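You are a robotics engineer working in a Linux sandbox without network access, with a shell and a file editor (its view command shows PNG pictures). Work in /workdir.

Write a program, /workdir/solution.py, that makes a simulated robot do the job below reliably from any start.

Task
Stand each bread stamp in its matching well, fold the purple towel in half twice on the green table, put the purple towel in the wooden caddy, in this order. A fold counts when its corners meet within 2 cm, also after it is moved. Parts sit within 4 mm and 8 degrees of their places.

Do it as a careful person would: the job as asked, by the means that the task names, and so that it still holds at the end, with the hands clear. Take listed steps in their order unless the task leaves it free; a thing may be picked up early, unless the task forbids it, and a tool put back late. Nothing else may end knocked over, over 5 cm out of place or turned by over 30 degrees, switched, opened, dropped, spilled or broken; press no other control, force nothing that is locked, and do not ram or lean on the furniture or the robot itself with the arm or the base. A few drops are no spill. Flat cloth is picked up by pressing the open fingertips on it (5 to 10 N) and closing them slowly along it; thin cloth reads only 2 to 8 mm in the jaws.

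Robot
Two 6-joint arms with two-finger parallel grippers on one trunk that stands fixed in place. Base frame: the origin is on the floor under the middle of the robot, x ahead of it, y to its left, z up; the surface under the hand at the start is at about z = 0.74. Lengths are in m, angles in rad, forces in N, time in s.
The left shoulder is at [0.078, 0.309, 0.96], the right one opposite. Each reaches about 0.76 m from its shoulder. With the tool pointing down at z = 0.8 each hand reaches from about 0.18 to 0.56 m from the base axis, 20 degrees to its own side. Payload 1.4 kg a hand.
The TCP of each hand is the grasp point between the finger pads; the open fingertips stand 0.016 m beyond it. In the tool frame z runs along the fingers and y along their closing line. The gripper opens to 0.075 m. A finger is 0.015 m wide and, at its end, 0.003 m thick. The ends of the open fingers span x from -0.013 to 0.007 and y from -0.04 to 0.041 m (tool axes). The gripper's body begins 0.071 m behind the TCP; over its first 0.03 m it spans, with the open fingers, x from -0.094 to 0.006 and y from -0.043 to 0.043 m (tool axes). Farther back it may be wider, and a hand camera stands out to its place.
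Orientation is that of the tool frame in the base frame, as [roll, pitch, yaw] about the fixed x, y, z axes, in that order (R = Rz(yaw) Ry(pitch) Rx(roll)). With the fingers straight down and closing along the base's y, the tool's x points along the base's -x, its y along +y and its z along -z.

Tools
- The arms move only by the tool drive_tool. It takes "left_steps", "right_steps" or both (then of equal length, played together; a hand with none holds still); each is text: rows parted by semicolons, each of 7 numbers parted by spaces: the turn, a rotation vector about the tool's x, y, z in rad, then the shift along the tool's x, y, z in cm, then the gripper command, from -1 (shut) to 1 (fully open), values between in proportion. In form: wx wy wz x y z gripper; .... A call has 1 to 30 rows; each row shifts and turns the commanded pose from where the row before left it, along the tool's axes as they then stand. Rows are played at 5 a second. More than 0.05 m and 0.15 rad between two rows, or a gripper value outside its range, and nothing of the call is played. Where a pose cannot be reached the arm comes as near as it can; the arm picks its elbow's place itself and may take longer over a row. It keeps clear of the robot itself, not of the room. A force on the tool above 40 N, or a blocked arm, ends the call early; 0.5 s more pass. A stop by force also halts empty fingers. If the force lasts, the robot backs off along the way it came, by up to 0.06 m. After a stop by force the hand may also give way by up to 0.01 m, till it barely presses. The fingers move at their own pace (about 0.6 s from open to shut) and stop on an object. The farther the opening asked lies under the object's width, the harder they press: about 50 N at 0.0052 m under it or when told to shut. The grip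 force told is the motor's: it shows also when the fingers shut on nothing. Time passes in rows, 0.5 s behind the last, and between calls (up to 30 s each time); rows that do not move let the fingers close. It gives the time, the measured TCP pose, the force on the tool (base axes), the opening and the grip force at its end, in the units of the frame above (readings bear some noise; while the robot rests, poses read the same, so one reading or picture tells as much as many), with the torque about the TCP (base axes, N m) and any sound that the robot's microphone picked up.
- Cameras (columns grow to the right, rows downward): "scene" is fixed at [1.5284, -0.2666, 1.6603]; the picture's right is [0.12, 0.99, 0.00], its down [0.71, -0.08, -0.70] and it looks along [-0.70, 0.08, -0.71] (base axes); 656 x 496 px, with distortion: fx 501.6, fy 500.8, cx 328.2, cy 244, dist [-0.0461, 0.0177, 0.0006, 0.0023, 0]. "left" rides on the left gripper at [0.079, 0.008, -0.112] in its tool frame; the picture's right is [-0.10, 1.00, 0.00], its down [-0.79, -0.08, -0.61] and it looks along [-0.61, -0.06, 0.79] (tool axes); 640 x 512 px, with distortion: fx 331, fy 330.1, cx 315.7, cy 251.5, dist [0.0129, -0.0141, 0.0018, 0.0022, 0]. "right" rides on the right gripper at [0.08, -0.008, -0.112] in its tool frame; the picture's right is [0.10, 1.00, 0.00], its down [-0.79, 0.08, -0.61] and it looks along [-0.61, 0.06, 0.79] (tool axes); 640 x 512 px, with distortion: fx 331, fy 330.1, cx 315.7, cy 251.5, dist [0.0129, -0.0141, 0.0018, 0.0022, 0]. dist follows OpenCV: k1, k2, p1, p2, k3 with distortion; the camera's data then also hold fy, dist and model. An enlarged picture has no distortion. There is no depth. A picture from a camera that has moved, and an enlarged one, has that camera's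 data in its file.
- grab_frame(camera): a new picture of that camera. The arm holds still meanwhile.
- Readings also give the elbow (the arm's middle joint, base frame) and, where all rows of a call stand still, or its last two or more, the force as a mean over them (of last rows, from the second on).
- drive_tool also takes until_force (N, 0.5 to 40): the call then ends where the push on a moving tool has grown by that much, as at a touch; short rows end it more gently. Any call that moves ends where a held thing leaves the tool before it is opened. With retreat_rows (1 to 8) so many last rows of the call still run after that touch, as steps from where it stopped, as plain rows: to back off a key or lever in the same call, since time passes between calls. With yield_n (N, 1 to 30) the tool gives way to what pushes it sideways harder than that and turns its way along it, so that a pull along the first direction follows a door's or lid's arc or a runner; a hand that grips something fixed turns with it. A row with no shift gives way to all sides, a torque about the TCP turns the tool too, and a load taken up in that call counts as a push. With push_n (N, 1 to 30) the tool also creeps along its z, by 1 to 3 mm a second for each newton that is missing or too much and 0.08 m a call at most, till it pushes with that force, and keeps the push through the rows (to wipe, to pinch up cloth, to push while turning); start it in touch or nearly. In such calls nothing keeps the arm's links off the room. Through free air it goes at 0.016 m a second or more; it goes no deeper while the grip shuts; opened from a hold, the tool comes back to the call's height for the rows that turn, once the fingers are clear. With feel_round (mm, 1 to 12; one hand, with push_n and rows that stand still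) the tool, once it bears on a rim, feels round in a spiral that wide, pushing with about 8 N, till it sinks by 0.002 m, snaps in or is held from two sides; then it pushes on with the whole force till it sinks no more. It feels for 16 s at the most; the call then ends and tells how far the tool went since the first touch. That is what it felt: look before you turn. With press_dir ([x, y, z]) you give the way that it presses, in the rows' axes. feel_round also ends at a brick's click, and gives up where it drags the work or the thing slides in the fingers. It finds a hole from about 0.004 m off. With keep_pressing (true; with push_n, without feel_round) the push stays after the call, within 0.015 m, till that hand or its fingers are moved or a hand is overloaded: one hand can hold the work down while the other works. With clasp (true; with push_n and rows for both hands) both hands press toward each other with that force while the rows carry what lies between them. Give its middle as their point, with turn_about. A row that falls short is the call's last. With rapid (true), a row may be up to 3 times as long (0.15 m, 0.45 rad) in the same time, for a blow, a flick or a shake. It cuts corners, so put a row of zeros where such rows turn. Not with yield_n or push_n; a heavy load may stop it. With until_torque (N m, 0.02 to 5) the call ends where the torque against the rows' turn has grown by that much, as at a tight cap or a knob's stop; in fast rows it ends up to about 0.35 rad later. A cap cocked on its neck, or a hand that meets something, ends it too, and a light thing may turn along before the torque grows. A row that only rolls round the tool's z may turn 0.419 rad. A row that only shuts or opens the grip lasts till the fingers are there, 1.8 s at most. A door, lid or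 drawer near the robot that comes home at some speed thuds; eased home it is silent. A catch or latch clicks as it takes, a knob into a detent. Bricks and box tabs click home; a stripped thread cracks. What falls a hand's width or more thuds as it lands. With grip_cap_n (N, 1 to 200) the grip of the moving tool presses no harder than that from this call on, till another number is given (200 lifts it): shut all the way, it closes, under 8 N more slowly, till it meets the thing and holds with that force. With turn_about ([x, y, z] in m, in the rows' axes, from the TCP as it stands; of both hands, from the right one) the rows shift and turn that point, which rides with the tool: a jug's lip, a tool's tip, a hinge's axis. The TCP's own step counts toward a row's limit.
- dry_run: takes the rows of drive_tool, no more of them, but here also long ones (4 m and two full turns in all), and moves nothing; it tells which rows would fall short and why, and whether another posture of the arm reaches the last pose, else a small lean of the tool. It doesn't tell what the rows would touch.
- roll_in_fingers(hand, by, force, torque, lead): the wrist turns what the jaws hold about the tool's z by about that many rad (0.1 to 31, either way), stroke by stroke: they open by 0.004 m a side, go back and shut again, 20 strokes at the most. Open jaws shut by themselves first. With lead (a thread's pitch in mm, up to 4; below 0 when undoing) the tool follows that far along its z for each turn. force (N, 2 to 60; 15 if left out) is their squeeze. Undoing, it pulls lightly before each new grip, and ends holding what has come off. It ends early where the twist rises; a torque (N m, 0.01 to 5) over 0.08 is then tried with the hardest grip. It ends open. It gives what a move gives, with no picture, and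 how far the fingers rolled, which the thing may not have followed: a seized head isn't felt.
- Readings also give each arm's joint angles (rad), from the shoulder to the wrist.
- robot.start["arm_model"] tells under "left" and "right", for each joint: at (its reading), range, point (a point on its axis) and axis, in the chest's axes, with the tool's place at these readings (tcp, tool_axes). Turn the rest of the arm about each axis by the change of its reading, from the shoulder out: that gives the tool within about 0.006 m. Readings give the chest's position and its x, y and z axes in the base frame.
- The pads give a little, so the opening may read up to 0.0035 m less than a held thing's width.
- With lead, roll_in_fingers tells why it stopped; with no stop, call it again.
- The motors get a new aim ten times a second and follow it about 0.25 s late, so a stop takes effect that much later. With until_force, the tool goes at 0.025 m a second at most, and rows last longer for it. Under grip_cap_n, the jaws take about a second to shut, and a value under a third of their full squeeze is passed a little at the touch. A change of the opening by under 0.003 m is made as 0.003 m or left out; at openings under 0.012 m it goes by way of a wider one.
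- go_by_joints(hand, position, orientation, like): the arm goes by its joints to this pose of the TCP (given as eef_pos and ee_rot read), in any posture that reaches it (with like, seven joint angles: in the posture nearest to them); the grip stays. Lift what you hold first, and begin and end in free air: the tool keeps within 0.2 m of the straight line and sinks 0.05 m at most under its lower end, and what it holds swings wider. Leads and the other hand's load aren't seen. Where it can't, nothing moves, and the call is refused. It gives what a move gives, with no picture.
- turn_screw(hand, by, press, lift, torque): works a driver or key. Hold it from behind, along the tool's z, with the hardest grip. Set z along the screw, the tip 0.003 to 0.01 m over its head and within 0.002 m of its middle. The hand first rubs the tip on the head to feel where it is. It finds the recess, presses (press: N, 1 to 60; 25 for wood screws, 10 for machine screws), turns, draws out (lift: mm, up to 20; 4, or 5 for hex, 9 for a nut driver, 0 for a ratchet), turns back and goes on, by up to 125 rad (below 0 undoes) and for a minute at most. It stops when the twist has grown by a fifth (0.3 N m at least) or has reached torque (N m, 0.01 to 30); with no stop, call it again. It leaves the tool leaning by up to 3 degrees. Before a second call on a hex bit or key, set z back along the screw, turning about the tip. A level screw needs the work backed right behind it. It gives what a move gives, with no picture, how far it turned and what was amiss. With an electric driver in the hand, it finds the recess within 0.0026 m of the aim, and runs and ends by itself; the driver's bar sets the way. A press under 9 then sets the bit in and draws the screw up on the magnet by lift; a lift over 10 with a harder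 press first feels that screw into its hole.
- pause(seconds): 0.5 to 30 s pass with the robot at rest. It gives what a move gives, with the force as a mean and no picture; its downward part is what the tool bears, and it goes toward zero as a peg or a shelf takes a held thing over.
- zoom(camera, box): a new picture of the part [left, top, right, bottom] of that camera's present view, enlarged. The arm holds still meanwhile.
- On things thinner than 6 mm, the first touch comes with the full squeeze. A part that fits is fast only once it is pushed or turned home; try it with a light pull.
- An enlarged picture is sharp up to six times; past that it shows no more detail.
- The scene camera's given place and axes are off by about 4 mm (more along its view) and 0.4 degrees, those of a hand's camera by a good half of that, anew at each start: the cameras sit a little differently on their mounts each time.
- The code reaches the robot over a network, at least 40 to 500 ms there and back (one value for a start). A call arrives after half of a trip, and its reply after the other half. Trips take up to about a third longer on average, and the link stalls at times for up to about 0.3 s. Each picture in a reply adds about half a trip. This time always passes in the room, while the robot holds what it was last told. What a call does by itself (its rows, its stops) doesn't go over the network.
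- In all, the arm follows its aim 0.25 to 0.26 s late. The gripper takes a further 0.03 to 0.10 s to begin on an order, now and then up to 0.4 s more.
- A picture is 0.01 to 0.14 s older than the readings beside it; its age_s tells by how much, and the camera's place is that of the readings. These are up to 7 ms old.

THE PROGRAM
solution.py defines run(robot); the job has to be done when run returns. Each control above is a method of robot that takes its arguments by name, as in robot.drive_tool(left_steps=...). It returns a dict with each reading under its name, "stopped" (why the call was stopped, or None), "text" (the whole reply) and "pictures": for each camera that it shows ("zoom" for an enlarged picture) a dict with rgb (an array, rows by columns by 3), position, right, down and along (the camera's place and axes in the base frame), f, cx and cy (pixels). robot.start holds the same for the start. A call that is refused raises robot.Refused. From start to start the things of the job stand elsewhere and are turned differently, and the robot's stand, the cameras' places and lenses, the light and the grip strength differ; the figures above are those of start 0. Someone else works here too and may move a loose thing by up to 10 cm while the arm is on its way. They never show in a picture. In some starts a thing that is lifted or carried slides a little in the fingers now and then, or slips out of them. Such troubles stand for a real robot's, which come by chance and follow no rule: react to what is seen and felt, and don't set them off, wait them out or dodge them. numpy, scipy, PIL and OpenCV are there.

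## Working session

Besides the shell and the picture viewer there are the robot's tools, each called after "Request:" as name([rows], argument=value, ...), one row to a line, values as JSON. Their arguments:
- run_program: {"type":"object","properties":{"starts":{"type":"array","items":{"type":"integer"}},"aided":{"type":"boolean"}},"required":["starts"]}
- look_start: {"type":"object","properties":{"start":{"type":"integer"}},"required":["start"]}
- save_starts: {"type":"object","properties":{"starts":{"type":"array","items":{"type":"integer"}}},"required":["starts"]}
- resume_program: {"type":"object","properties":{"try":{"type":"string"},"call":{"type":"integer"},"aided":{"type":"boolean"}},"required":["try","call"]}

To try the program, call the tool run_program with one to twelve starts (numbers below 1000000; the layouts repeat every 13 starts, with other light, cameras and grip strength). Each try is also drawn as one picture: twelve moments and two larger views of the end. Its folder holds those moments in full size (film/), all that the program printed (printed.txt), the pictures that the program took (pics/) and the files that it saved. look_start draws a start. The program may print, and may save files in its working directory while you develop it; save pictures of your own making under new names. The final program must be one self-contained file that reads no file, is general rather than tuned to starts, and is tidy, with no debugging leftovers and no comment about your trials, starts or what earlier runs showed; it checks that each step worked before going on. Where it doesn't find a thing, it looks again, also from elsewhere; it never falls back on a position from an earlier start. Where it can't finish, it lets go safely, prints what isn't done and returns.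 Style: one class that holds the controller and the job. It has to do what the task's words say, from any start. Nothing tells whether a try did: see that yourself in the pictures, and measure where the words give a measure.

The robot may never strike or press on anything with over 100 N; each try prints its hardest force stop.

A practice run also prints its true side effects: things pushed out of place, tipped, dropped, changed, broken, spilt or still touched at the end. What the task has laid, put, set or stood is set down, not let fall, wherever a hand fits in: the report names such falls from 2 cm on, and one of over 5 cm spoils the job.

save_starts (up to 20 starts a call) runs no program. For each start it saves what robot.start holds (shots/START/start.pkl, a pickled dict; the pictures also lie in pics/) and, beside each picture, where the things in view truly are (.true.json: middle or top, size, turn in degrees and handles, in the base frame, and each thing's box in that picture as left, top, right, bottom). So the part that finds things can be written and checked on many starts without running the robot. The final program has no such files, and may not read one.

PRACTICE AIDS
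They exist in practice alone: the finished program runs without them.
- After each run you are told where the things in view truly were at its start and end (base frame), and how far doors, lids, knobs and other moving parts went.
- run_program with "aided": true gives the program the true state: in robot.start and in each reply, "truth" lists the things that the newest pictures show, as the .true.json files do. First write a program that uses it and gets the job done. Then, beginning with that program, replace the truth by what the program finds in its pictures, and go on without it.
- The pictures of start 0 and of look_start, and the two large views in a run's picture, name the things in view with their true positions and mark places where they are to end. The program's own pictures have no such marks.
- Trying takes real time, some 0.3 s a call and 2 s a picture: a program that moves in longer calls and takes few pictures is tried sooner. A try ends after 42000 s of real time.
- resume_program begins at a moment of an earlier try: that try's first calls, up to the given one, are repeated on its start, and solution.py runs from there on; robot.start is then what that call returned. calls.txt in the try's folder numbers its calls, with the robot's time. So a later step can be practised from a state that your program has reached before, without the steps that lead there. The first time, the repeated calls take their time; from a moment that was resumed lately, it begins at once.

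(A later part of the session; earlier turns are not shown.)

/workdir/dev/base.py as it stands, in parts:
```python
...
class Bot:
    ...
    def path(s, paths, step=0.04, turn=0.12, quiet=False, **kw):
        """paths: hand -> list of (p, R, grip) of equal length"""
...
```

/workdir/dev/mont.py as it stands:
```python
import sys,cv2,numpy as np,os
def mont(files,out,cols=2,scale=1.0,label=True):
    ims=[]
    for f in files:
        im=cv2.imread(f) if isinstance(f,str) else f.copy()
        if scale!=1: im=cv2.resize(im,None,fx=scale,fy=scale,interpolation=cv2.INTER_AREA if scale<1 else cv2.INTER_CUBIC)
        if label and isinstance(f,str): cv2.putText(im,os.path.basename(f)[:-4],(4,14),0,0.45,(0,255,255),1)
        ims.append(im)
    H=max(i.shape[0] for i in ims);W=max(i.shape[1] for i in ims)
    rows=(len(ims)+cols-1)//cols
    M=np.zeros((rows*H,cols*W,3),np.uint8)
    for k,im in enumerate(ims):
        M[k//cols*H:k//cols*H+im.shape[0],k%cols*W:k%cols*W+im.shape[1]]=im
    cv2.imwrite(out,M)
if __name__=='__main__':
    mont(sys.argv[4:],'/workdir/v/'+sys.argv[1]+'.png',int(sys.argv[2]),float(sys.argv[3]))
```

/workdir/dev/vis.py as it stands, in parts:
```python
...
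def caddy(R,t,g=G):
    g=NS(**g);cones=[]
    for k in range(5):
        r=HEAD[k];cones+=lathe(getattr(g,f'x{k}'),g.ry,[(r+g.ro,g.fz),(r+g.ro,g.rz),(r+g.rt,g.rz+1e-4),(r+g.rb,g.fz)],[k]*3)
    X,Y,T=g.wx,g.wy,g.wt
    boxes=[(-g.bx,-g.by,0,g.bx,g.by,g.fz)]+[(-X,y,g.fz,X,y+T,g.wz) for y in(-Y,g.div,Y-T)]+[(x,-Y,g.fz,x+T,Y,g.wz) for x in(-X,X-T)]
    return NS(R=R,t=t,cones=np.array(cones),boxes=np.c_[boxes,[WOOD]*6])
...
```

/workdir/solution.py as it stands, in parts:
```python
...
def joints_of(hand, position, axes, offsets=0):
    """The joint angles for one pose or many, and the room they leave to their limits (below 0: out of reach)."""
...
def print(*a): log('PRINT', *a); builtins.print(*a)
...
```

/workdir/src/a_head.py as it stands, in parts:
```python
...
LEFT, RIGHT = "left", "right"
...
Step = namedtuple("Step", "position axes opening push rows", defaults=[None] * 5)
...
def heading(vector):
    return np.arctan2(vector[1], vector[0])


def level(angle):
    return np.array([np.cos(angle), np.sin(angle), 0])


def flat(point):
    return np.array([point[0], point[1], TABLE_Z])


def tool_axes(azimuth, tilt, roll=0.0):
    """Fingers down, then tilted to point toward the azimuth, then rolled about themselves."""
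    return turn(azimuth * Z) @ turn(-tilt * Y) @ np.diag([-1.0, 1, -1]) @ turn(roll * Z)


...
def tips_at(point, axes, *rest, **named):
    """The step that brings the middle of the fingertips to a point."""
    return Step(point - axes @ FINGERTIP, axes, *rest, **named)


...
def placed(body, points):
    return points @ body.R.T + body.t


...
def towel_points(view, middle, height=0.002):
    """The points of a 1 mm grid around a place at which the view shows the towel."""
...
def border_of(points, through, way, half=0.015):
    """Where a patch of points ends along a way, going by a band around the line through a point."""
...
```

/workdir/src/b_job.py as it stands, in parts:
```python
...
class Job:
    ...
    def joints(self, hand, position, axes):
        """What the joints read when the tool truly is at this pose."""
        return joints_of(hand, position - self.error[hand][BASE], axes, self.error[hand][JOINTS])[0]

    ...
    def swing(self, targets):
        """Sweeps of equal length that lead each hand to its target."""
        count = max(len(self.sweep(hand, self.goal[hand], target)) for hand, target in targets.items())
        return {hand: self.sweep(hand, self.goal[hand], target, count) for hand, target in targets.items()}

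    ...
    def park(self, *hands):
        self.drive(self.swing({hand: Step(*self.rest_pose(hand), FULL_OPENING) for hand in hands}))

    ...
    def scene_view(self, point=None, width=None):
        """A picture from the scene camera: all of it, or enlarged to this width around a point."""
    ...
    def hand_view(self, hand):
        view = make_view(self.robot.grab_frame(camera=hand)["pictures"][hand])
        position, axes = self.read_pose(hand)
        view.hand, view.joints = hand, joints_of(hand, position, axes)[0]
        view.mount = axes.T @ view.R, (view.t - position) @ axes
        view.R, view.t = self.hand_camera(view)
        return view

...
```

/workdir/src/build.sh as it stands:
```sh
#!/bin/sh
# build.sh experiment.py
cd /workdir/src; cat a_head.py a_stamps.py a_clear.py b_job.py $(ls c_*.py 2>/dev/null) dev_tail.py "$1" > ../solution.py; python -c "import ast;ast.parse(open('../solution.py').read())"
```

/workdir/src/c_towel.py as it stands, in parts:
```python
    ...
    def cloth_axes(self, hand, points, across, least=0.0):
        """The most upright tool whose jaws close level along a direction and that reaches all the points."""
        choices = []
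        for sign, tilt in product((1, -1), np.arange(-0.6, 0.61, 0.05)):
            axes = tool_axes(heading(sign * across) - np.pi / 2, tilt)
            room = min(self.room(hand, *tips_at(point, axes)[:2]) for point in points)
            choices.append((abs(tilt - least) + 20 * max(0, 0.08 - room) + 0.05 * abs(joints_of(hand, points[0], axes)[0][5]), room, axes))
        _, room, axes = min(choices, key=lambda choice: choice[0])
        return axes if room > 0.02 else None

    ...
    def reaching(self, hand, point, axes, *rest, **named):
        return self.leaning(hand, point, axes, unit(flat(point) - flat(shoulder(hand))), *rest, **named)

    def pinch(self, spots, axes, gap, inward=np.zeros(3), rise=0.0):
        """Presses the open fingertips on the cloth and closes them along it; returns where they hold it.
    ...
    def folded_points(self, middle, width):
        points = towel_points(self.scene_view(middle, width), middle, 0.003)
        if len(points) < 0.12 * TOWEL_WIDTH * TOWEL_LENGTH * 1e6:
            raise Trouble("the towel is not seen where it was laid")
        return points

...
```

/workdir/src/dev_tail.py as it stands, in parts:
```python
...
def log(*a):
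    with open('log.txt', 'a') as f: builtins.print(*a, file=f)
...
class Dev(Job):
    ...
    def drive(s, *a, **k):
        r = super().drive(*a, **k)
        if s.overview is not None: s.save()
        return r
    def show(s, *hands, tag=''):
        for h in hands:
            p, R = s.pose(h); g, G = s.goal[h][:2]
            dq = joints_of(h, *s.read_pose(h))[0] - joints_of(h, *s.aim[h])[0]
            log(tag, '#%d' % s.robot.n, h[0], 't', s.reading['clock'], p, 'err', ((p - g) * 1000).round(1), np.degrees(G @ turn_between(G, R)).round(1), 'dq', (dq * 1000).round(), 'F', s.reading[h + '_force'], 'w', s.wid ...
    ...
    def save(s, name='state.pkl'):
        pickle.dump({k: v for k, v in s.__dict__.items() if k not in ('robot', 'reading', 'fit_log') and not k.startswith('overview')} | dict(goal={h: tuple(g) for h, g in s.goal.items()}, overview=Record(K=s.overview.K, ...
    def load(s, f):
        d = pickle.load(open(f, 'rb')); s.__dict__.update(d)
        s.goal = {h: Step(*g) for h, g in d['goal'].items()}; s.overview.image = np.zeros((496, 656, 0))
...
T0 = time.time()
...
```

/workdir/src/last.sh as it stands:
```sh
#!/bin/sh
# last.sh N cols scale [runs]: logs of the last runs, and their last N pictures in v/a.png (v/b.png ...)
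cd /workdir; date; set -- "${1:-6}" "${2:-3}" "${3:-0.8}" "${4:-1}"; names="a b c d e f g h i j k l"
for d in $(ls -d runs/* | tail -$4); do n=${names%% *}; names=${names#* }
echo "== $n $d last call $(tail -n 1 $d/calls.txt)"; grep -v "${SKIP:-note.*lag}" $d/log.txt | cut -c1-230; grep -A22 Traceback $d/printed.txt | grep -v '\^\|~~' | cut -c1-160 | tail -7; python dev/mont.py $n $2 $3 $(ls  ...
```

View /workdir/v/a.png

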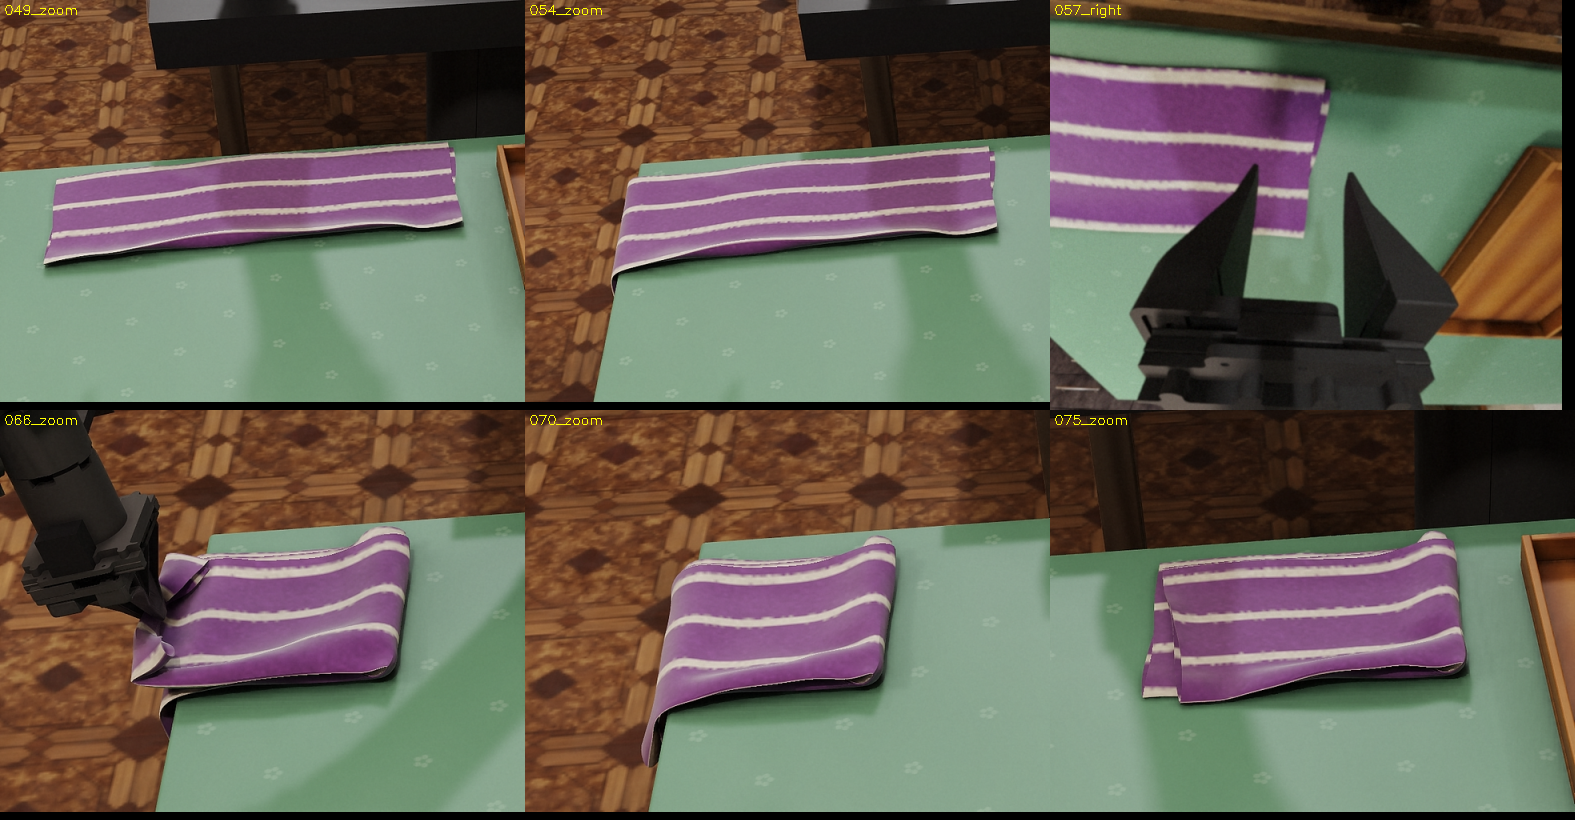

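```bash
cd /workdir && tail -5 runs/077_start0/calls.txt; ls runs/077_start0/*.pkl | tail -3; cat > src/e57.py <<'E'
def run(robot):
    j = Dev(robot); j.load('/workdir/runs/077_start0/020_state.pkl')
    points = j.folded_points(flat([j.table_corner[0] + 0.1, j.caddy.t[1] - 0.3]), 0.45)
    mid = flat(points.mean(0)); goal = flat([j.table_corner[0] + 0.16, j.caddy.t[1] - 0.33])
    def at(p, az, h, *r, **k): return tips_at(p + h * Z, tool_axes(az, 0), *r, **k)
    a0 = -1.2
    j.drive(j.swing({RIGHT: at(mid, a0, 0.04, 0.075)}))
    j.drive({RIGHT: [at(mid, a0, 0.012), at(mid, a0, 0.003, push=3, rows=2), at(goal, a0 + 0.5, 0.003), at(goal, a0 + 1.5, 0.003)]}, pace=0.025)
    j.peek(goal, 'half'); j.show(RIGHT)
    j.drive({RIGHT: [at(goal, a0 + 2.5, 0.003), Step(rows=1), Step(push=0), at(goal, a0 + 2.5, 0.06)]}, pace=0.025)
    j.park(RIGHT); j.peek(goal, 'end'); log('real', time.time() - T0)
E
sh src/build.sh e57.py && python dev/mock.py runs/077_start0/020_state.pkl runs/077_start0/pics/075_zoom 2>&1 | tail -8
```

```text
51 117.8 s zoom
52 120.9 s drive_tool
53 126.2 s drive_tool
54 130.2 s drive_tool
55 130.5 s zoom
runs/077_start0/018_state.pkl
runs/077_start0/019_state.pkl
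runs/077_start0/020_state.pkl
    widths 0.075 0.075
    widths 0.075 0.075
real 0.29709434509277344
mock time 13.200000000000001
```

Request:
resume_program(try="077_start0", call=54, aided=true)

```text
start 0: the program ran to its end; ended at 146 s after 7 calls; force stops 0; side effects: none; picture: runs/078_start0/film.png
truly, at the start (base frame, m): wooden caddy middle [0.476, 0.097, 0.755], turned 89.0 degrees; smallest bread stamp middle [0.487, 0.3, 0.796], turned 90.0 degrees; small bread stamp middle [0.647, 0.314, 0.796], turned 8.0 degrees; medium bread stamp middle [0.314, 0.441, 0.757], turned -160.0 degrees; large bread stamp middle [0.426, 0.3, 0.796], turned 90.0 degrees; largest bread stamp middle [0.559, 0.333, 0.796], turned -11.0 degrees; purple towel middle [0.459, -0.414, 0.74], its own corners [[0.664, -0.215, 0.741], [0.353, -0.155, 0.742], [0.262, -0.606, 0.741], [0.573, -0.655, 0.715]], 100% lying open; green table top [0.67, -0.03, 0.74], turned 90.0 degrees; wooden caddy top [0.476, 0.061, 0.748], turned 89.0 degrees; stamp board middle [0.49, 0.3, 0.745], turned 90.0 degrees
truly, at the end (base frame, m): wooden caddy middle [0.476, 0.097, 0.755], turned 89.0 degrees; smallest bread stamp middle [0.487, 0.3, 0.796], turned 90.0 degrees; small bread stamp middle [0.647, 0.314, 0.796], turned 8.0 degrees; medium bread stamp middle [0.314, 0.441, 0.757], turned -160.0 degrees; large bread stamp middle [0.426, 0.3, 0.796], turned 90.0 degrees; largest bread stamp middle [0.559, 0.333, 0.796], turned -11.0 degrees; purple towel middle [0.436, -0.225, 0.744], its own corners [[0.561, -0.243, 0.747], [0.563, -0.248, 0.744], [0.569, -0.256, 0.743], [0.564, -0.258, 0.741]], 28% lying open; green table top [0.67, -0.03, 0.74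], turned 90.0 degrees; wooden caddy top [0.476, 0.061, 0.748], turned 89.0 degrees; stamp board middle [0.49, 0.3, 0.745], turned 90.0 degrees
truly, parts that move: noodle machine crank turns from 0 (shut) to 360 (open) degrees: -0 at the start, -0 to -0 on the way, -0 at the end
```

```bash
cd /workdir && sh src/last.sh 3 3 0.8
```

```text
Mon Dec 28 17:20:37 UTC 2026
== a runs/078_start0 last call 61 145.9 s zoom
TOWEL seen #1 [[0.312, -0.317, 0.747], [0.306, -0.317, 0.744], [0.297, -0.319, 0.743], [0.297, -0.314, 0.741]] d01,02,03,12,13,23 [ 7. 16. 16.  9. 10.  5.] top 0.762 open 0.28
TOWEL half #4 [[0.496, -0.342, 0.747], [0.493, -0.347, 0.744], [0.49, -0.356, 0.743], [0.486, -0.353, 0.741]] d01,02,03,12,13,23 [ 7. 16. 16. 10. 10.  5.] top 0.762 open 0.28
    widths 0.075 0.0746
 #4 r t 138.0 [ 0.4241 -0.2365  0.7585] err [-5.5 -1.3 -0.5] [-0.2  1.3 -0.8] dq [ -3. -11.  -3.  29.  -0.  12.] F [0.9, 0.0, 3.0] w 0.0746 0.0
TOWEL end #7 [[0.561, -0.243, 0.747], [0.563, -0.248, 0.744], [0.569, -0.256, 0.743], [0.564, -0.258, 0.741]] d01,02,03,12,13,23 [ 6. 16. 16. 10. 10.  6.] top 0.762 open 0.28
    widths 0.075 0.0746
real 316.06652331352234
```

View /workdir/v/a.png

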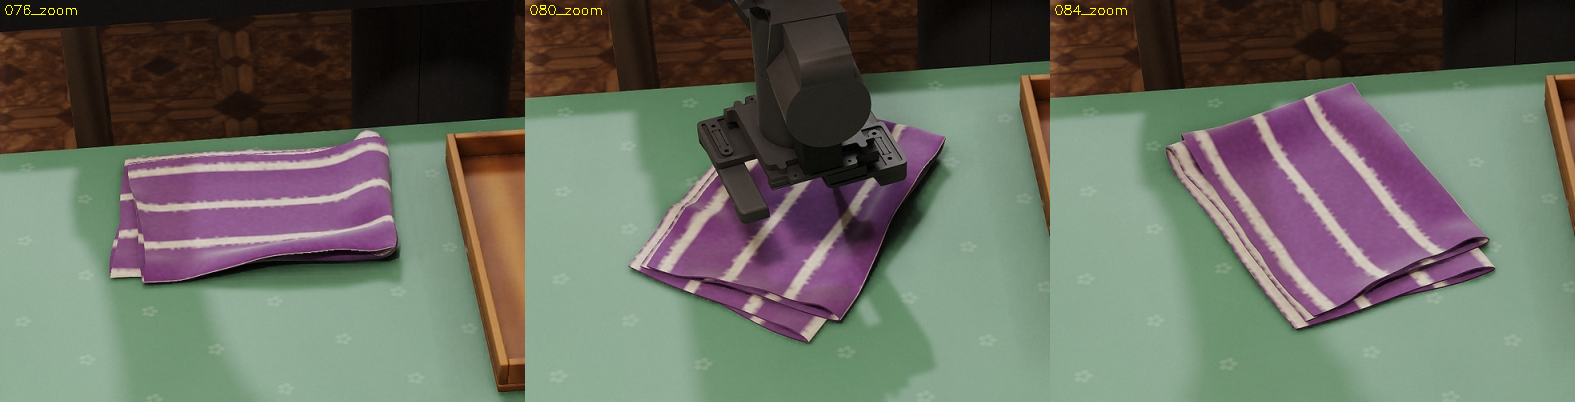

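```bash
cd /workdir && tail -3 runs/078_start0/calls.txt; ls runs/078_start0/*.pkl | tail -1; cat > src/x_cloth.py <<'E'
def rect(points, way):
    """centre, outward normal nearest to way, sizes along way and across"""
    centre, size, angle = cv2.minAreaRect(np.float32(points[:, :2]))
    k = max(range(4), key=lambda k: level(np.radians(angle) + k * np.pi / 2) @ way)
    return Record(middle=flat(centre), way=level(np.radians(angle) + k * np.pi / 2), size=(size[k % 2], size[1 - k % 2]))
def shove(j, hand, start, end, angle, push=4, gap=0.075):
    choices = []
    for az, tilt in product(np.arange(-np.pi, np.pi, 0.1), np.arange(-0.5, 0.61, 0.1)):
        steps = [tips_at(start + part * (end - start) + 0.02 * Z, tool_axes(az + part * angle, tilt)) for part in (0, 0.5, 1)]
        room = min(j.room(hand, *s[:2]) for s in steps)
        q6 = [j.joints(hand, *s[:2])[5] for s in steps]
        if abs(np.diff(q6)).max() < 2: choices.append((abs(tilt) + 20 * max(0, 0.1 - room) + 0.05 * max(np.abs(q6)), az, tilt, room))
    _, az, tilt, room = min(choices); j.note(az=az, tilt=tilt, room=room, angle=angle, shift=end - start)
    def at(part, h, *r, **k): return tips_at(start + part * (end - start) + h * Z, tool_axes(az + part * angle, tilt), *r, **k)
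    j.drive({hand: j.swing({hand: at(0, 0.05, gap)})[hand] + [at(0, 0.015)]})
    j.drive({hand: [at(0, 0.003, push=push, rows=3), at(0.5, 0.003), at(1, 0.003), Step(rows=1), Step(push=0), at(1, 0.06)]}, pace=0.03)
E
cat > src/e58.py <<'E'
def run(robot):
    j = Dev(robot); j.load('/workdir/runs/078_start0/006_state.pkl')
    def inside(x, y): return placed(j.caddy, np.array([x, y, 0]))
    goal = inside(0, -0.275); way = j.caddy.R[:, 1]
    p = rect(j.folded_points(goal, 0.5), way); j.note(size=p.size)
    shove(j, RIGHT, p.middle, goal, heading(way) - heading(p.way)); j.park(RIGHT)
    points = j.folded_points(goal, 0.45); p = rect(points, way); j.note(size=p.size, miss=p.middle - goal, ang=heading(p.way))
    edge = border_of(points, p.middle, p.way); gap = 0.06
    spot = edge + (0.008 - gap / 2) * p.way
    axes = j.cloth_axes(LEFT, [spot + 0.02 * Z, spot - 0.02 * p.way + 0.06 * Z], p.way); j.note(axes=axes[:, 2])
    j.drive(j.swing({LEFT: j.reaching(LEFT, spot + [-0.03, 0, 0.08], axes, gap)}))
    edge2 = border_of(towel_points(j.hand_view(LEFT), edge, 0.005), edge, p.way); j.note(edge=edge, edge2=edge2)
    bite = j.pinch({LEFT: edge2 + (0.008 - gap / 2) * p.way}, {LEFT: axes}, gap, -p.way, 0.0035)[LEFT]
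    def at(p, h, *r, **k): return j.reaching(LEFT, p + h * Z, axes, *r, **k)
    j.drive({LEFT: [at(bite, 0.02, push=0, rows=2), at(bite + 0.02 * Y, 0.065), at(inside(0, -0.13), 0.07)]}, pace=0.025); j.peek(inside(0, -0.15), 'wall')
    j.drive({LEFT: [at(inside(0, -0.07), 0.05), at(inside(0, 0.0), 0.03), at(inside(0, 0.012), 0.022)]}, pace=0.025); j.peek(inside(0, -0.05), 'in')
    j.drive({LEFT: [at(inside(0, 0.012), 0.022, 0.03, rows=2), Step(rows=1), at(inside(0, 0.012), 0.13)]})
    j.park(LEFT); j.peek(inside(0, -0.03), 'end'); log('real', time.time() - T0)
E
sed -i 's/dev_tail.py "\$1"/dev_tail.py x_cloth.py "$1"/' src/build.sh; sh src/build.sh e58.py && python dev/mock.py runs/078_start0/006_state.pkl runs/078_start0/pics/084_zoom 2>&1 | tail -22
```

```text
59 141.9 s drive_tool
60 145.7 s drive_tool
61 145.9 s zoom
runs/078_start0/006_state.pkl
  note #1 size [0.1715 0.259 ]
  note #1 az 0.4584 tilt -0.0 room 0.6273 angle -0.4056 shift [ 0.0406  0.0462 -0.    ]
  note #5 size [0.1715 0.259 ] miss [-0.0406 -0.0462  0.    ] ang 1.9619
Traceback (most recent call last):
  File "/workdir/dev/mock.py", line 36, in <module>
    S.run(m); print('mock time', m.t)
    ~~~~~^^^
  File "/workdir/solution.py", line 1532, in run
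    axes = j.cloth_axes(LEFT, [spot + 0.02 * Z, spot - 0.02 * p.way + 0.06 * Z], p.way); j.note(axes=axes[:, 2])
                                                                                                     ~~~~^^^^^^
TypeError: 'NoneType' object is not subscriptable
```

```bash
cd /workdir && cat > /tmp/t.py <<'E'
import sys; sys.path.insert(0,'/workdir')
from solution import *
for y in (-0.14,-0.12,-0.1,-0.08,-0.05,0):
  for x in (0.44,0.476,0.52):
    p=np.array([x,y,0.76]); out=[]
    for az in (0,-0.2,-0.4):
        r=[t for t in np.arange(-0.6,1.2,0.05) if joints_of(LEFT,*tips_at(p,tool_axes(az,t))[:2])[1]>0.08]
        out.append(round(min(r),2) if r else None)
    print(x,y,out)
E
python /tmp/t.py
```

```text
0.44 -0.14 [np.float64(0.55), np.float64(0.45), np.float64(0.45)]
0.476 -0.14 [np.float64(0.65), np.float64(0.55), np.float64(0.55)]
0.52 -0.14 [np.float64(0.8), np.float64(0.7), np.float64(0.65)]
0.44 -0.12 [np.float64(0.45), np.float64(0.4), np.float64(0.35)]
0.476 -0.12 [np.float64(0.55), np.float64(0.5), np.float64(0.45)]
0.52 -0.12 [np.float64(0.7), np.float64(0.65), np.float64(0.6)]
0.44 -0.1 [np.float64(0.35), np.float64(0.3), np.float64(0.3)]
0.476 -0.1 [np.float64(0.45), np.float64(0.4), np.float64(0.4)]
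0.52 -0.1 [np.float64(0.65), np.float64(0.55), np.float64(0.55)]
0.44 -0.08 [np.float64(0.25), np.float64(0.25), np.float64(0.25)]
0.476 -0.08 [np.float64(0.4), np.float64(0.35), np.float64(0.35)]
0.52 -0.08 [np.float64(0.55), np.float64(0.5), np.float64(0.45)]
0.44 -0.05 [np.float64(0.15), np.float64(0.15), np.float64(0.15)]
0.476 -0.05 [np.float64(0.3), np.float64(0.25), np.float64(0.25)]
0.52 -0.05 [np.float64(0.45), np.float64(0.4), np.float64(0.4)]
0.44 0 [np.float64(0.0), np.float64(0.0), np.float64(0.0)]
0.476 0 [np.float64(0.15), np.float64(0.15), np.float64(0.15)]
0.52 0 [np.float64(0.3), np.float64(0.3), np.float64(0.3)]
```

```bash
cd /workdir && sed -i 's/np.arange(-0.6, 0.61, 0.05)):/np.arange(-0.6, 0.81, 0.05)):/' src/c_towel.py && sed -i 's/inside(0, -0.275)/inside(0, -0.255)/' src/e58.py && sh src/build.sh e58.py
```

```text
(no output)
```

Request:
resume_program(try="078_start0", call=60, aided=true)

```text
start 0: the program ran to its end; ended at 194 s after 22 calls; force stops 0; side effects: none; picture: runs/079_start0/film.png
truly, at the start (base frame, m): wooden caddy middle [0.476, 0.097, 0.755], turned 89.0 degrees; smallest bread stamp middle [0.487, 0.3, 0.796], turned 90.0 degrees; small bread stamp middle [0.647, 0.314, 0.796], turned 8.0 degrees; medium bread stamp middle [0.314, 0.441, 0.757], turned -160.0 degrees; large bread stamp middle [0.426, 0.3, 0.796], turned 90.0 degrees; largest bread stamp middle [0.559, 0.333, 0.796], turned -11.0 degrees; purple towel middle [0.459, -0.414, 0.74], its own corners [[0.664, -0.215, 0.741], [0.353, -0.155, 0.742], [0.262, -0.606, 0.741], [0.573, -0.655, 0.715]], 100% lying open; green table top [0.67, -0.03, 0.74], turned 90.0 degrees; wooden caddy top [0.476, 0.061, 0.748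], turned 89.0 degrees; stamp board middle [0.49, 0.3, 0.745], turned 90.0 degrees
truly, at the end (base frame, m): wooden caddy middle [0.502, 0.26, 0.755], turned 82.0 degrees; smallest bread stamp middle [0.515, 0.438, 0.796], turned 83.0 degrees; small bread stamp middle [0.674, 0.426, 0.796], turned 1.0 degrees; medium bread stamp middle [0.314, 0.441, 0.757], turned -160.0 degrees; large bread stamp middle [0.452, 0.44, 0.796], turned 84.0 degrees; largest bread stamp middle [0.59, 0.457, 0.796], turned -19.0 degrees; purple towel middle [0.477, 0.027, 0.745], its own corners [[0.566, -0.051, 0.748], [0.566, -0.06, 0.744], [0.569, -0.077, 0.743], [0.564, -0.077, 0.741]], 28% lying open; green table top [0.67, -0.03, 0.74], turned 90.0 degrees; wooden caddy top [0.498, 0.224, 0.748], turned 82.0 degrees; stamp board middle [0.518, 0.44, 0.745], turned 82.0 degrees; creased white napkin middle [0.129, 0.851, 0.86], its own corners [[0.283, 0.713, 0.86], [0.286, 0.975, 0.86], [-0.017, 0.983, 0.86], [-0.02, 0.721, 0.86]], 100% lying open
```

```bash
cd /workdir && sh src/last.sh 6 3 0.8
```

```text
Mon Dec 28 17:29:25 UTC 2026
== a runs/079_start0 last call 82 194.1 s zoom
TOWEL seen #1 [[0.561, -0.243, 0.747], [0.563, -0.248, 0.744], [0.569, -0.256, 0.743], [0.564, -0.258, 0.741]] d01,02,03,12,13,23 [ 6. 16. 16. 10. 10.  6.] top 0.762 open 0.28
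  note #1 size [0.1719 0.2588]
  note #1 az 0.4584 tilt -0.0 room 0.6043 angle -0.4051 shift [ 0.041   0.0662 -0.    ]
TOWEL seen #5 [[0.579, -0.231, 0.747], [0.579, -0.237, 0.744], [0.582, -0.246, 0.743], [0.576, -0.247, 0.741]] d01,02,03,12,13,23 [ 7. 16. 17. 10. 11.  6.] top 0.761 open 0.28
  note #5 size [0.172 0.259] miss [-0.0075 -0.007   0.    ] ang 1.5708
  note #5 axes [ 0.5227  0.     -0.8525]
  note #7 edge [ 0.4673 -0.0852  0.74  ] edge2 [ 0.4673 -0.0892  0.74  ]
  note #8 misses [[-0.0023 -0.0027  0.    ]]
  TEXT 13 left hand out of reach, approached as far as the arm can: row 1 (row 1: the arm can't take that pose from this posture; short by 0.0 m and 0.157 rad)
  note #15 planned [[ 0.465  -0.1439  0.74  ]] got [[ 0.4836 -0.1497  0.7634]] w [0.003]
TOWEL wall #17 [[0.529, -0.154, 0.747], [0.53, -0.162, 0.744], [0.534, -0.18, 0.743], [0.529, -0.179, 0.741]] d01,02,03,12,13,23 [ 9. 27. 26. 18. 17.  5.] top 0.799 open 0.22
    widths 0.003 0.0746
TOWEL in #19 [[0.561, -0.051, 0.749], [0.562, -0.06, 0.744], [0.565, -0.077, 0.743], [0.56, -0.077, 0.741]] d01,02,03,12,13,23 [10. 27. 27. 17. 17.  5.] top 0.789 open 0.23
    widths 0.003 0.0746
TOWEL end #22 [[0.566, -0.051, 0.748], [0.566, -0.06, 0.744], [0.569, -0.077, 0.743], [0.564, -0.077, 0.741]] d01,02,03,12,13,23 [10. 27. 27. 17. 17.  5.] top 0.771 open 0.28
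    widths 0.075 0.0746
real 391.1750807762146
```

View /workdir/v/a.png

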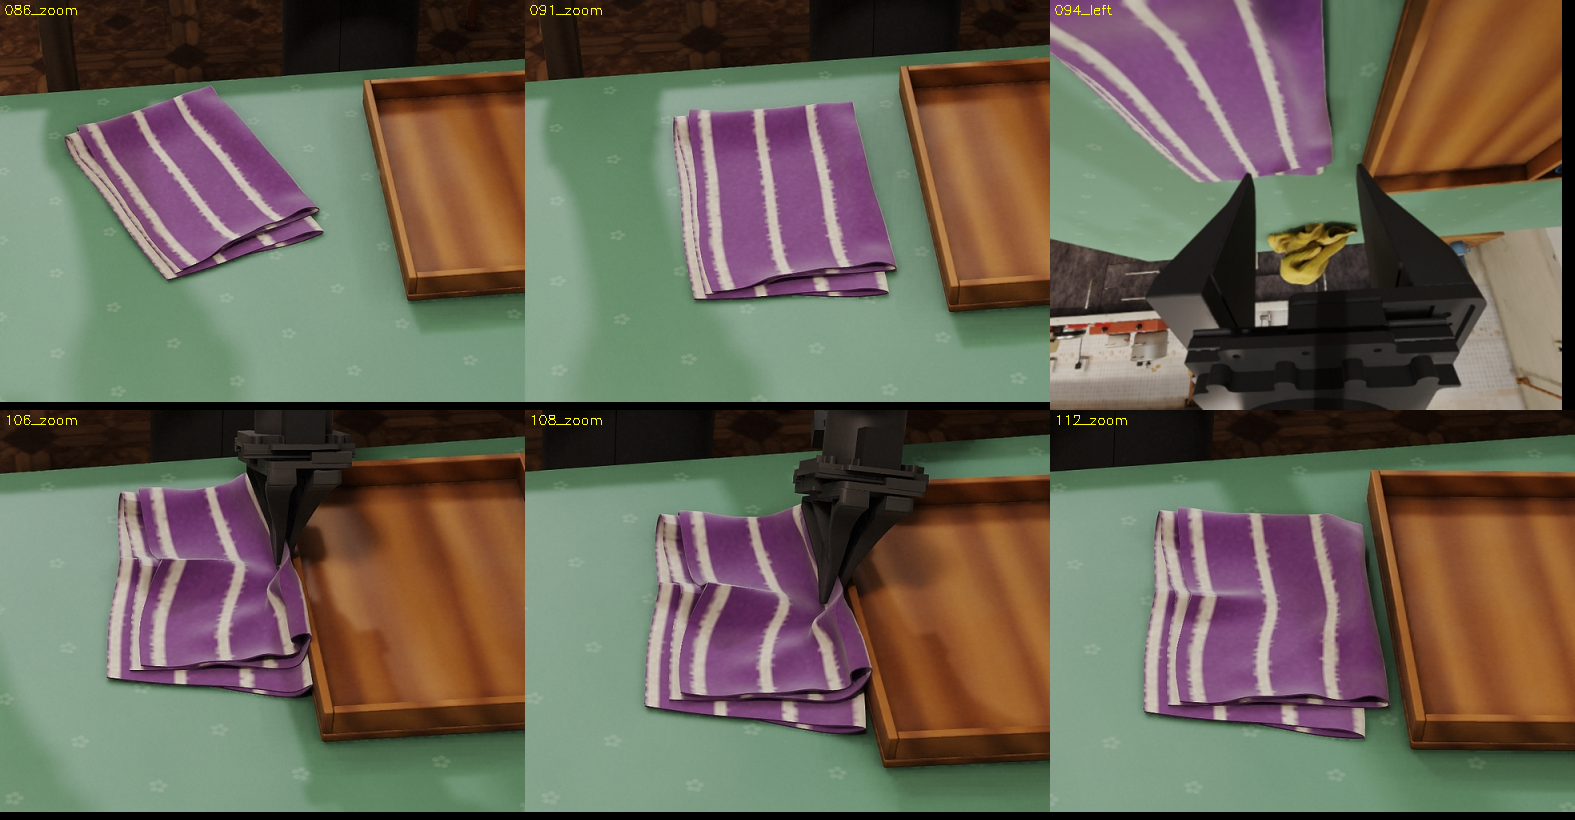

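```bash
cd /workdir && cat > src/e59.py <<'E'
def run(robot):
    j = Dev(robot); j.load('/workdir/runs/077_start0/020_state.pkl')
    def inside(x, y): return placed(j.caddy, np.array([x, y, 0]))
    goal = inside(-0.045, -0.29); way = j.caddy.R[:, 1]
    p = rect(j.folded_points(goal, 0.5), way); j.note(size=p.size)
    shove(j, RIGHT, p.middle, goal, heading(way) - heading(p.way)); j.park(RIGHT)
    points = j.folded_points(goal, 0.45); p = rect(points, way); j.note(size=p.size, miss=p.middle - goal, ang=heading(p.way))
    edge = border_of(points, p.middle, p.way); gap = 0.06
    spot = edge + (0.008 - gap / 2) * p.way
    axes = j.cloth_axes(LEFT, [spot + 0.02 * Z, spot - 0.045 * p.way + 0.06 * Z], p.way); j.note(axes=axes[:, 2])
    j.drive(j.swing({LEFT: j.reaching(LEFT, spot + [-0.03, 0, 0.08], axes, gap)}))
    edge2 = border_of(towel_points(j.hand_view(LEFT), edge, 0.01), edge, p.way); j.note(edge=edge, edge2=edge2)
    bite = j.pinch({LEFT: edge2 + (0.008 - gap / 2) * p.way}, {LEFT: axes}, gap, -p.way, 0.0035)[LEFT]
    def at(p, h, *r, **k): return j.reaching(LEFT, p + h * Z, axes, *r, **k)
    j.drive({LEFT: [at(bite, 0.02, push=0, rows=2), at(bite, 0.085), at(inside(-0.04, -0.17), 0.1)]}, pace=0.025); j.peek(inside(0, -0.17), 'up')
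    j.drive({LEFT: [at(inside(-0.035, -0.1), 0.09), at(inside(-0.03, -0.04), 0.045), at(inside(-0.025, -0.01), 0.022)]}, pace=0.025); j.peek(inside(0, -0.08), 'in')
    j.drive({LEFT: [at(inside(-0.025, -0.005), 0.022, 0.03, rows=2), Step(rows=1), at(inside(-0.025, 0.0), 0.13)]})
    j.park(LEFT); j.peek(inside(0, -0.08), 'let go'); j.save()
    shove(j, LEFT, inside(-0.025, -0.04) + 0.008 * Z, inside(-0.035, -0.036) + 0.008 * Z, 1.75, 5)
    j.park(LEFT); j.peek(inside(0, -0.05), 'end'); log('real', time.time() - T0)
E
sh src/build.sh e59.py && python dev/mock.py runs/077_start0/020_state.pkl runs/077_start0/pics/075_zoom 2>&1 | tail -12
```

```text
  File "/workdir/solution.py", line 1537, in run
    j.drive({LEFT: [at(bite, 0.02, push=0, rows=2), at(bite, 0.085), at(inside(-0.04, -0.17), 0.1)]}, pace=0.025); j.peek(inside(0, -0.17), 'up')
                                                                     ~~^^^^^^^^^^^^^^^^^^^^^^^^^^^
  File "/workdir/solution.py", line 1536, in at
    def at(p, h, *r, **k): return j.reaching(LEFT, p + h * Z, axes, *r, **k)
                                  ~~~~~~~~~~^^^^^^^^^^^^^^^^^^^^^^^^^^^^^^^^
  File "/workdir/solution.py", line 1225, in reaching
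    return self.leaning(hand, point, axes, unit(flat(point) - flat(shoulder(hand))), *rest, **named)
           ~~~~~~~~~~~~^^^^^^^^^^^^^^^^^^^^^^^^^^^^^^^^^^^^^^^^^^^^^^^^^^^^^^^^^^^^^^^^^^^^^^^^^^^^^
  File "/workdir/solution.py", line 1222, in leaning
    raise Trouble(f"the {hand} hand can't reach {point.round(2)}")
solution.Trouble: the left hand can't reach [ 0.44 -0.07  0.84]
```

Request:
resume_program(try="077_start0", call=54, aided=true)

```text
start 0: the program ran to its end; ended at 181 s after 23 calls; force stops 0; side effects: none; picture: runs/080_start0/film.png
truly, at the start (base frame, m): wooden caddy middle [0.476, 0.097, 0.755], turned 89.0 degrees; smallest bread stamp middle [0.487, 0.3, 0.796], turned 90.0 degrees; small bread stamp middle [0.647, 0.314, 0.796], turned 8.0 degrees; medium bread stamp middle [0.314, 0.441, 0.757], turned -160.0 degrees; large bread stamp middle [0.426, 0.3, 0.796], turned 90.0 degrees; largest bread stamp middle [0.559, 0.333, 0.796], turned -11.0 degrees; purple towel middle [0.459, -0.414, 0.74], its own corners [[0.664, -0.215, 0.741], [0.353, -0.155, 0.742], [0.262, -0.606, 0.741], [0.573, -0.655, 0.715]], 100% lying open; green table top [0.67, -0.03, 0.74], turned 90.0 degrees; wooden caddy top [0.476, 0.061, 0.748], turned 89.0 degrees; stamp board middle [0.49, 0.3, 0.745], turned 90.0 degrees
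truly, at the end (base frame, m): wooden caddy middle [0.476, 0.097, 0.755], turned 89.0 degrees; smallest bread stamp middle [0.487, 0.3, 0.796], turned 90.0 degrees; small bread stamp middle [0.647, 0.314, 0.796], turned 8.0 degrees; medium bread stamp middle [0.314, 0.441, 0.757], turned -160.0 degrees; large bread stamp middle [0.426, 0.3, 0.796], turned 90.0 degrees; largest bread stamp middle [0.559, 0.333, 0.796], turned -11.0 degrees; purple towel middle [0.488, 0.044, 0.755], its own corners [[0.544, -0.044, 0.792], [0.56, -0.044, 0.784], [0.566, -0.055, 0.793], [0.559, -0.058, 0.792]], 26% lying open; green table top [0.67, -0.03, 0.74], turned 90.0 degrees; wooden caddy top [0.476, 0.061, 0.748], turned 89.0 degrees; stamp board middle [0.49, 0.3, 0.745], turned 90.0 degrees
```

```bash
cd /workdir && sh src/last.sh 6 3 0.8
```

```text
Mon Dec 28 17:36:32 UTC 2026
== a runs/080_start0 last call 77 181.2 s zoom
TOWEL seen #1 [[0.312, -0.317, 0.747], [0.306, -0.317, 0.744], [0.297, -0.319, 0.743], [0.297, -0.314, 0.741]] d01,02,03,12,13,23 [ 7. 16. 16.  9. 10.  5.] top 0.762 open 0.28
  note #1 size [0.2537 0.1719]
  note #1 az 0.2584 tilt -0.0 room 0.7774 angle -0.0725 shift [ 0.0537  0.0206 -0.    ]
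TOWEL seen #5 [[0.355, -0.299, 0.747], [0.349, -0.298, 0.744], [0.34, -0.3, 0.743], [0.34, -0.295, 0.741]] d01,02,03,12,13,23 [ 7. 16. 17.  9. 10.  5.] top 0.762 open 0.28
  note #5 size [0.2539 0.1714] miss [-0.006  -0.0055  0.    ] ang 1.5909
  note #5 axes [ 0.4793  0.0097 -0.8776]
  note #7 edge [ 0.4209 -0.0816  0.74  ] edge2 [ 0.4209 -0.0848  0.74  ]
  note #8 misses [[-0.0023 -0.0009  0.    ]]
  note #12 planned [[ 0.4197 -0.1376  0.74  ]] got [[ 0.4247 -0.1312  0.7461]] w [0.0066]
TOWEL up #14 [[0.338, -0.183, 0.747], [0.342, -0.197, 0.744], [0.333, -0.198, 0.743], [0.334, -0.193, 0.741]] d01,02,03,12,13,23 [15. 16. 12.  9.  9.  5.] top 0.881 open 0.2
    widths 0.006 0.0746
TOWEL in #16 [[0.351, -0.058, 0.774], [0.357, -0.067, 0.754], [0.347, -0.075, 0.744], [0.348, -0.072, 0.743]] d01,02,03,12,13,23 [23. 35. 34. 16. 15.  3.] top 0.811 open 0.24
    widths 0.0062 0.0746
TOWEL let go #19 [[0.351, -0.058, 0.773], [0.357, -0.066, 0.752], [0.347, -0.075, 0.743], [0.348, -0.071, 0.742]] d01,02,03,12,13,23 [23. 35. 34. 16. 14.  4.] top 0.784 open 0.26
    widths 0.075 0.0746
  note #19 az -1.4416 tilt -0.0 room 0.4925 angle 1.75 shift [-0.0099  0.0041  0.    ]
TOWEL end #23 [[0.544, -0.044, 0.792], [0.56, -0.044, 0.784], [0.566, -0.055, 0.793], [0.559, -0.058, 0.792]] d01,02,03,12,13,23 [18. 25. 21. 15. 16.  8.] top 0.793 open 0.26
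    widths 0.075 0.0746
real 287.11216592788696
```

View /workdir/v/a.png

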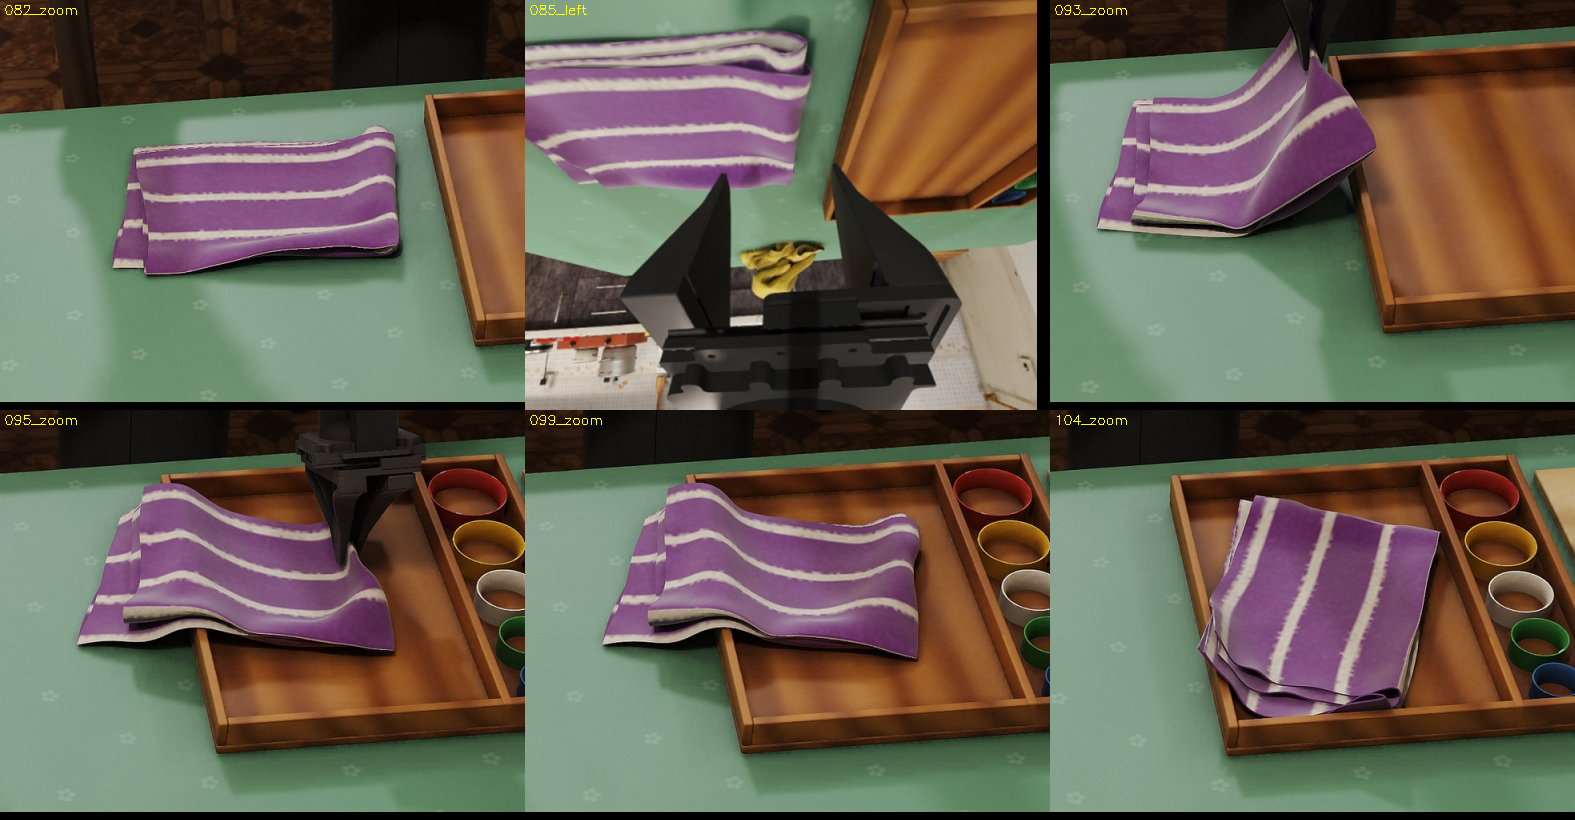

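```bash
cd /workdir && tail -3 runs/080_start0/calls.txt; ls runs/080_start0/*.pkl | tail -1; cat > src/e60.py <<'E'
def run(robot):
    j = Dev(robot); j.load('/workdir/runs/080_start0/022_state.pkl')
    def inside(x, y): return placed(j.caddy, np.array([x, y, 0]))
    goal = inside(0, -0.034); way = j.caddy.R[:, 1]
    for k in range(2):
        p = rect(towel_points(j.scene_view(goal, 0.45), goal, 0.012), level(1.2)); j.note(size=p.size, miss=p.middle - goal, ang=heading(p.way))
        shove(j, LEFT, p.middle + 0.008 * Z, goal + 0.008 * Z + 0.2 * (goal - p.middle), 1.1 * (heading(way) - heading(p.way)), 7); j.park(LEFT); j.peek(goal, 'end')
    log('real', time.time() - T0)
E
sh src/build.sh e60.py
```

```text
75 177.3 s drive_tool
76 180.9 s drive_tool
77 181.2 s zoom
runs/080_start0/022_state.pkl
```

Request:
resume_program(try="080_start0", call=76, aided=true)

```text
start 0: the program ran to its end; ended at 206 s after 10 calls; force stops 0; side effects: none; picture: runs/081_start0/film.png
truly, at the start (base frame, m): wooden caddy middle [0.476, 0.097, 0.755], turned 89.0 degrees; smallest bread stamp middle [0.487, 0.3, 0.796], turned 90.0 degrees; small bread stamp middle [0.647, 0.314, 0.796], turned 8.0 degrees; medium bread stamp middle [0.314, 0.441, 0.757], turned -160.0 degrees; large bread stamp middle [0.426, 0.3, 0.796], turned 90.0 degrees; largest bread stamp middle [0.559, 0.333, 0.796], turned -11.0 degrees; purple towel middle [0.459, -0.414, 0.74], its own corners [[0.664, -0.215, 0.741], [0.353, -0.155, 0.742], [0.262, -0.606, 0.741], [0.573, -0.655, 0.715]], 100% lying open; green table top [0.67, -0.03, 0.74], turned 90.0 degrees; wooden caddy top [0.476, 0.061, 0.748], turned 89.0 degrees; stamp board middle [0.49, 0.3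, 0.745], turned 90.0 degrees
truly, at the end (base frame, m): wooden caddy middle [0.476, 0.097, 0.755], turned 89.0 degrees; smallest bread stamp middle [0.487, 0.3, 0.796], turned 90.0 degrees; small bread stamp middle [0.647, 0.314, 0.796], turned 8.0 degrees; medium bread stamp middle [0.314, 0.441, 0.757], turned -160.0 degrees; large bread stamp middle [0.426, 0.3, 0.796], turned 90.0 degrees; largest bread stamp middle [0.559, 0.333, 0.796], turned -11.0 degrees; purple towel middle [0.483, 0.064, 0.752], its own corners [[0.575, -0.012, 0.755], [0.588, -0.004, 0.752], [0.6, -0.016, 0.751], [0.595, -0.02, 0.75]], 27% lying open; green table top [0.67, -0.03, 0.74], turned 90.0 degrees; wooden caddy top [0.476, 0.061, 0.748], turned 89.0 degrees; stamp board middle [0.49, 0.3, 0.745], turned 90.0 degrees
```

```bash
cd /workdir && sh src/last.sh 3 3 0.8
```

```text
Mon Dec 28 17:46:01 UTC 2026
== a runs/081_start0 last call 86 206.0 s zoom
  note #1 size [0.1734 0.2567] miss [ 0.0075 -0.0229  0.    ] ang 1.1688
  note #1 az -0.9416 tilt -0.0 room 0.1008 angle 0.4263 shift [-0.009   0.0275 -0.    ]
TOWEL end #5 [[0.575, -0.012, 0.755], [0.588, -0.004, 0.752], [0.6, -0.016, 0.751], [0.595, -0.02, 0.75]] d01,02,03,12,13,23 [16. 26. 22. 17. 18.  6.] top 0.769 open 0.27
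    widths 0.075 0.0746
  note #6 size [0.1674 0.2507] miss [0.0017 0.0033 0.    ] ang 1.5442
  note #6 az -0.5416 tilt -0.0 room 0.2603 angle 0.0133 shift [-0.002 -0.004 -0.   ]
TOWEL end #10 [[0.575, -0.012, 0.755], [0.588, -0.004, 0.752], [0.6, -0.016, 0.751], [0.595, -0.02, 0.75]] d01,02,03,12,13,23 [16. 26. 22. 17. 18.  6.] top 0.769 open 0.27
    widths 0.075 0.0746
real 491.92488193511963
```

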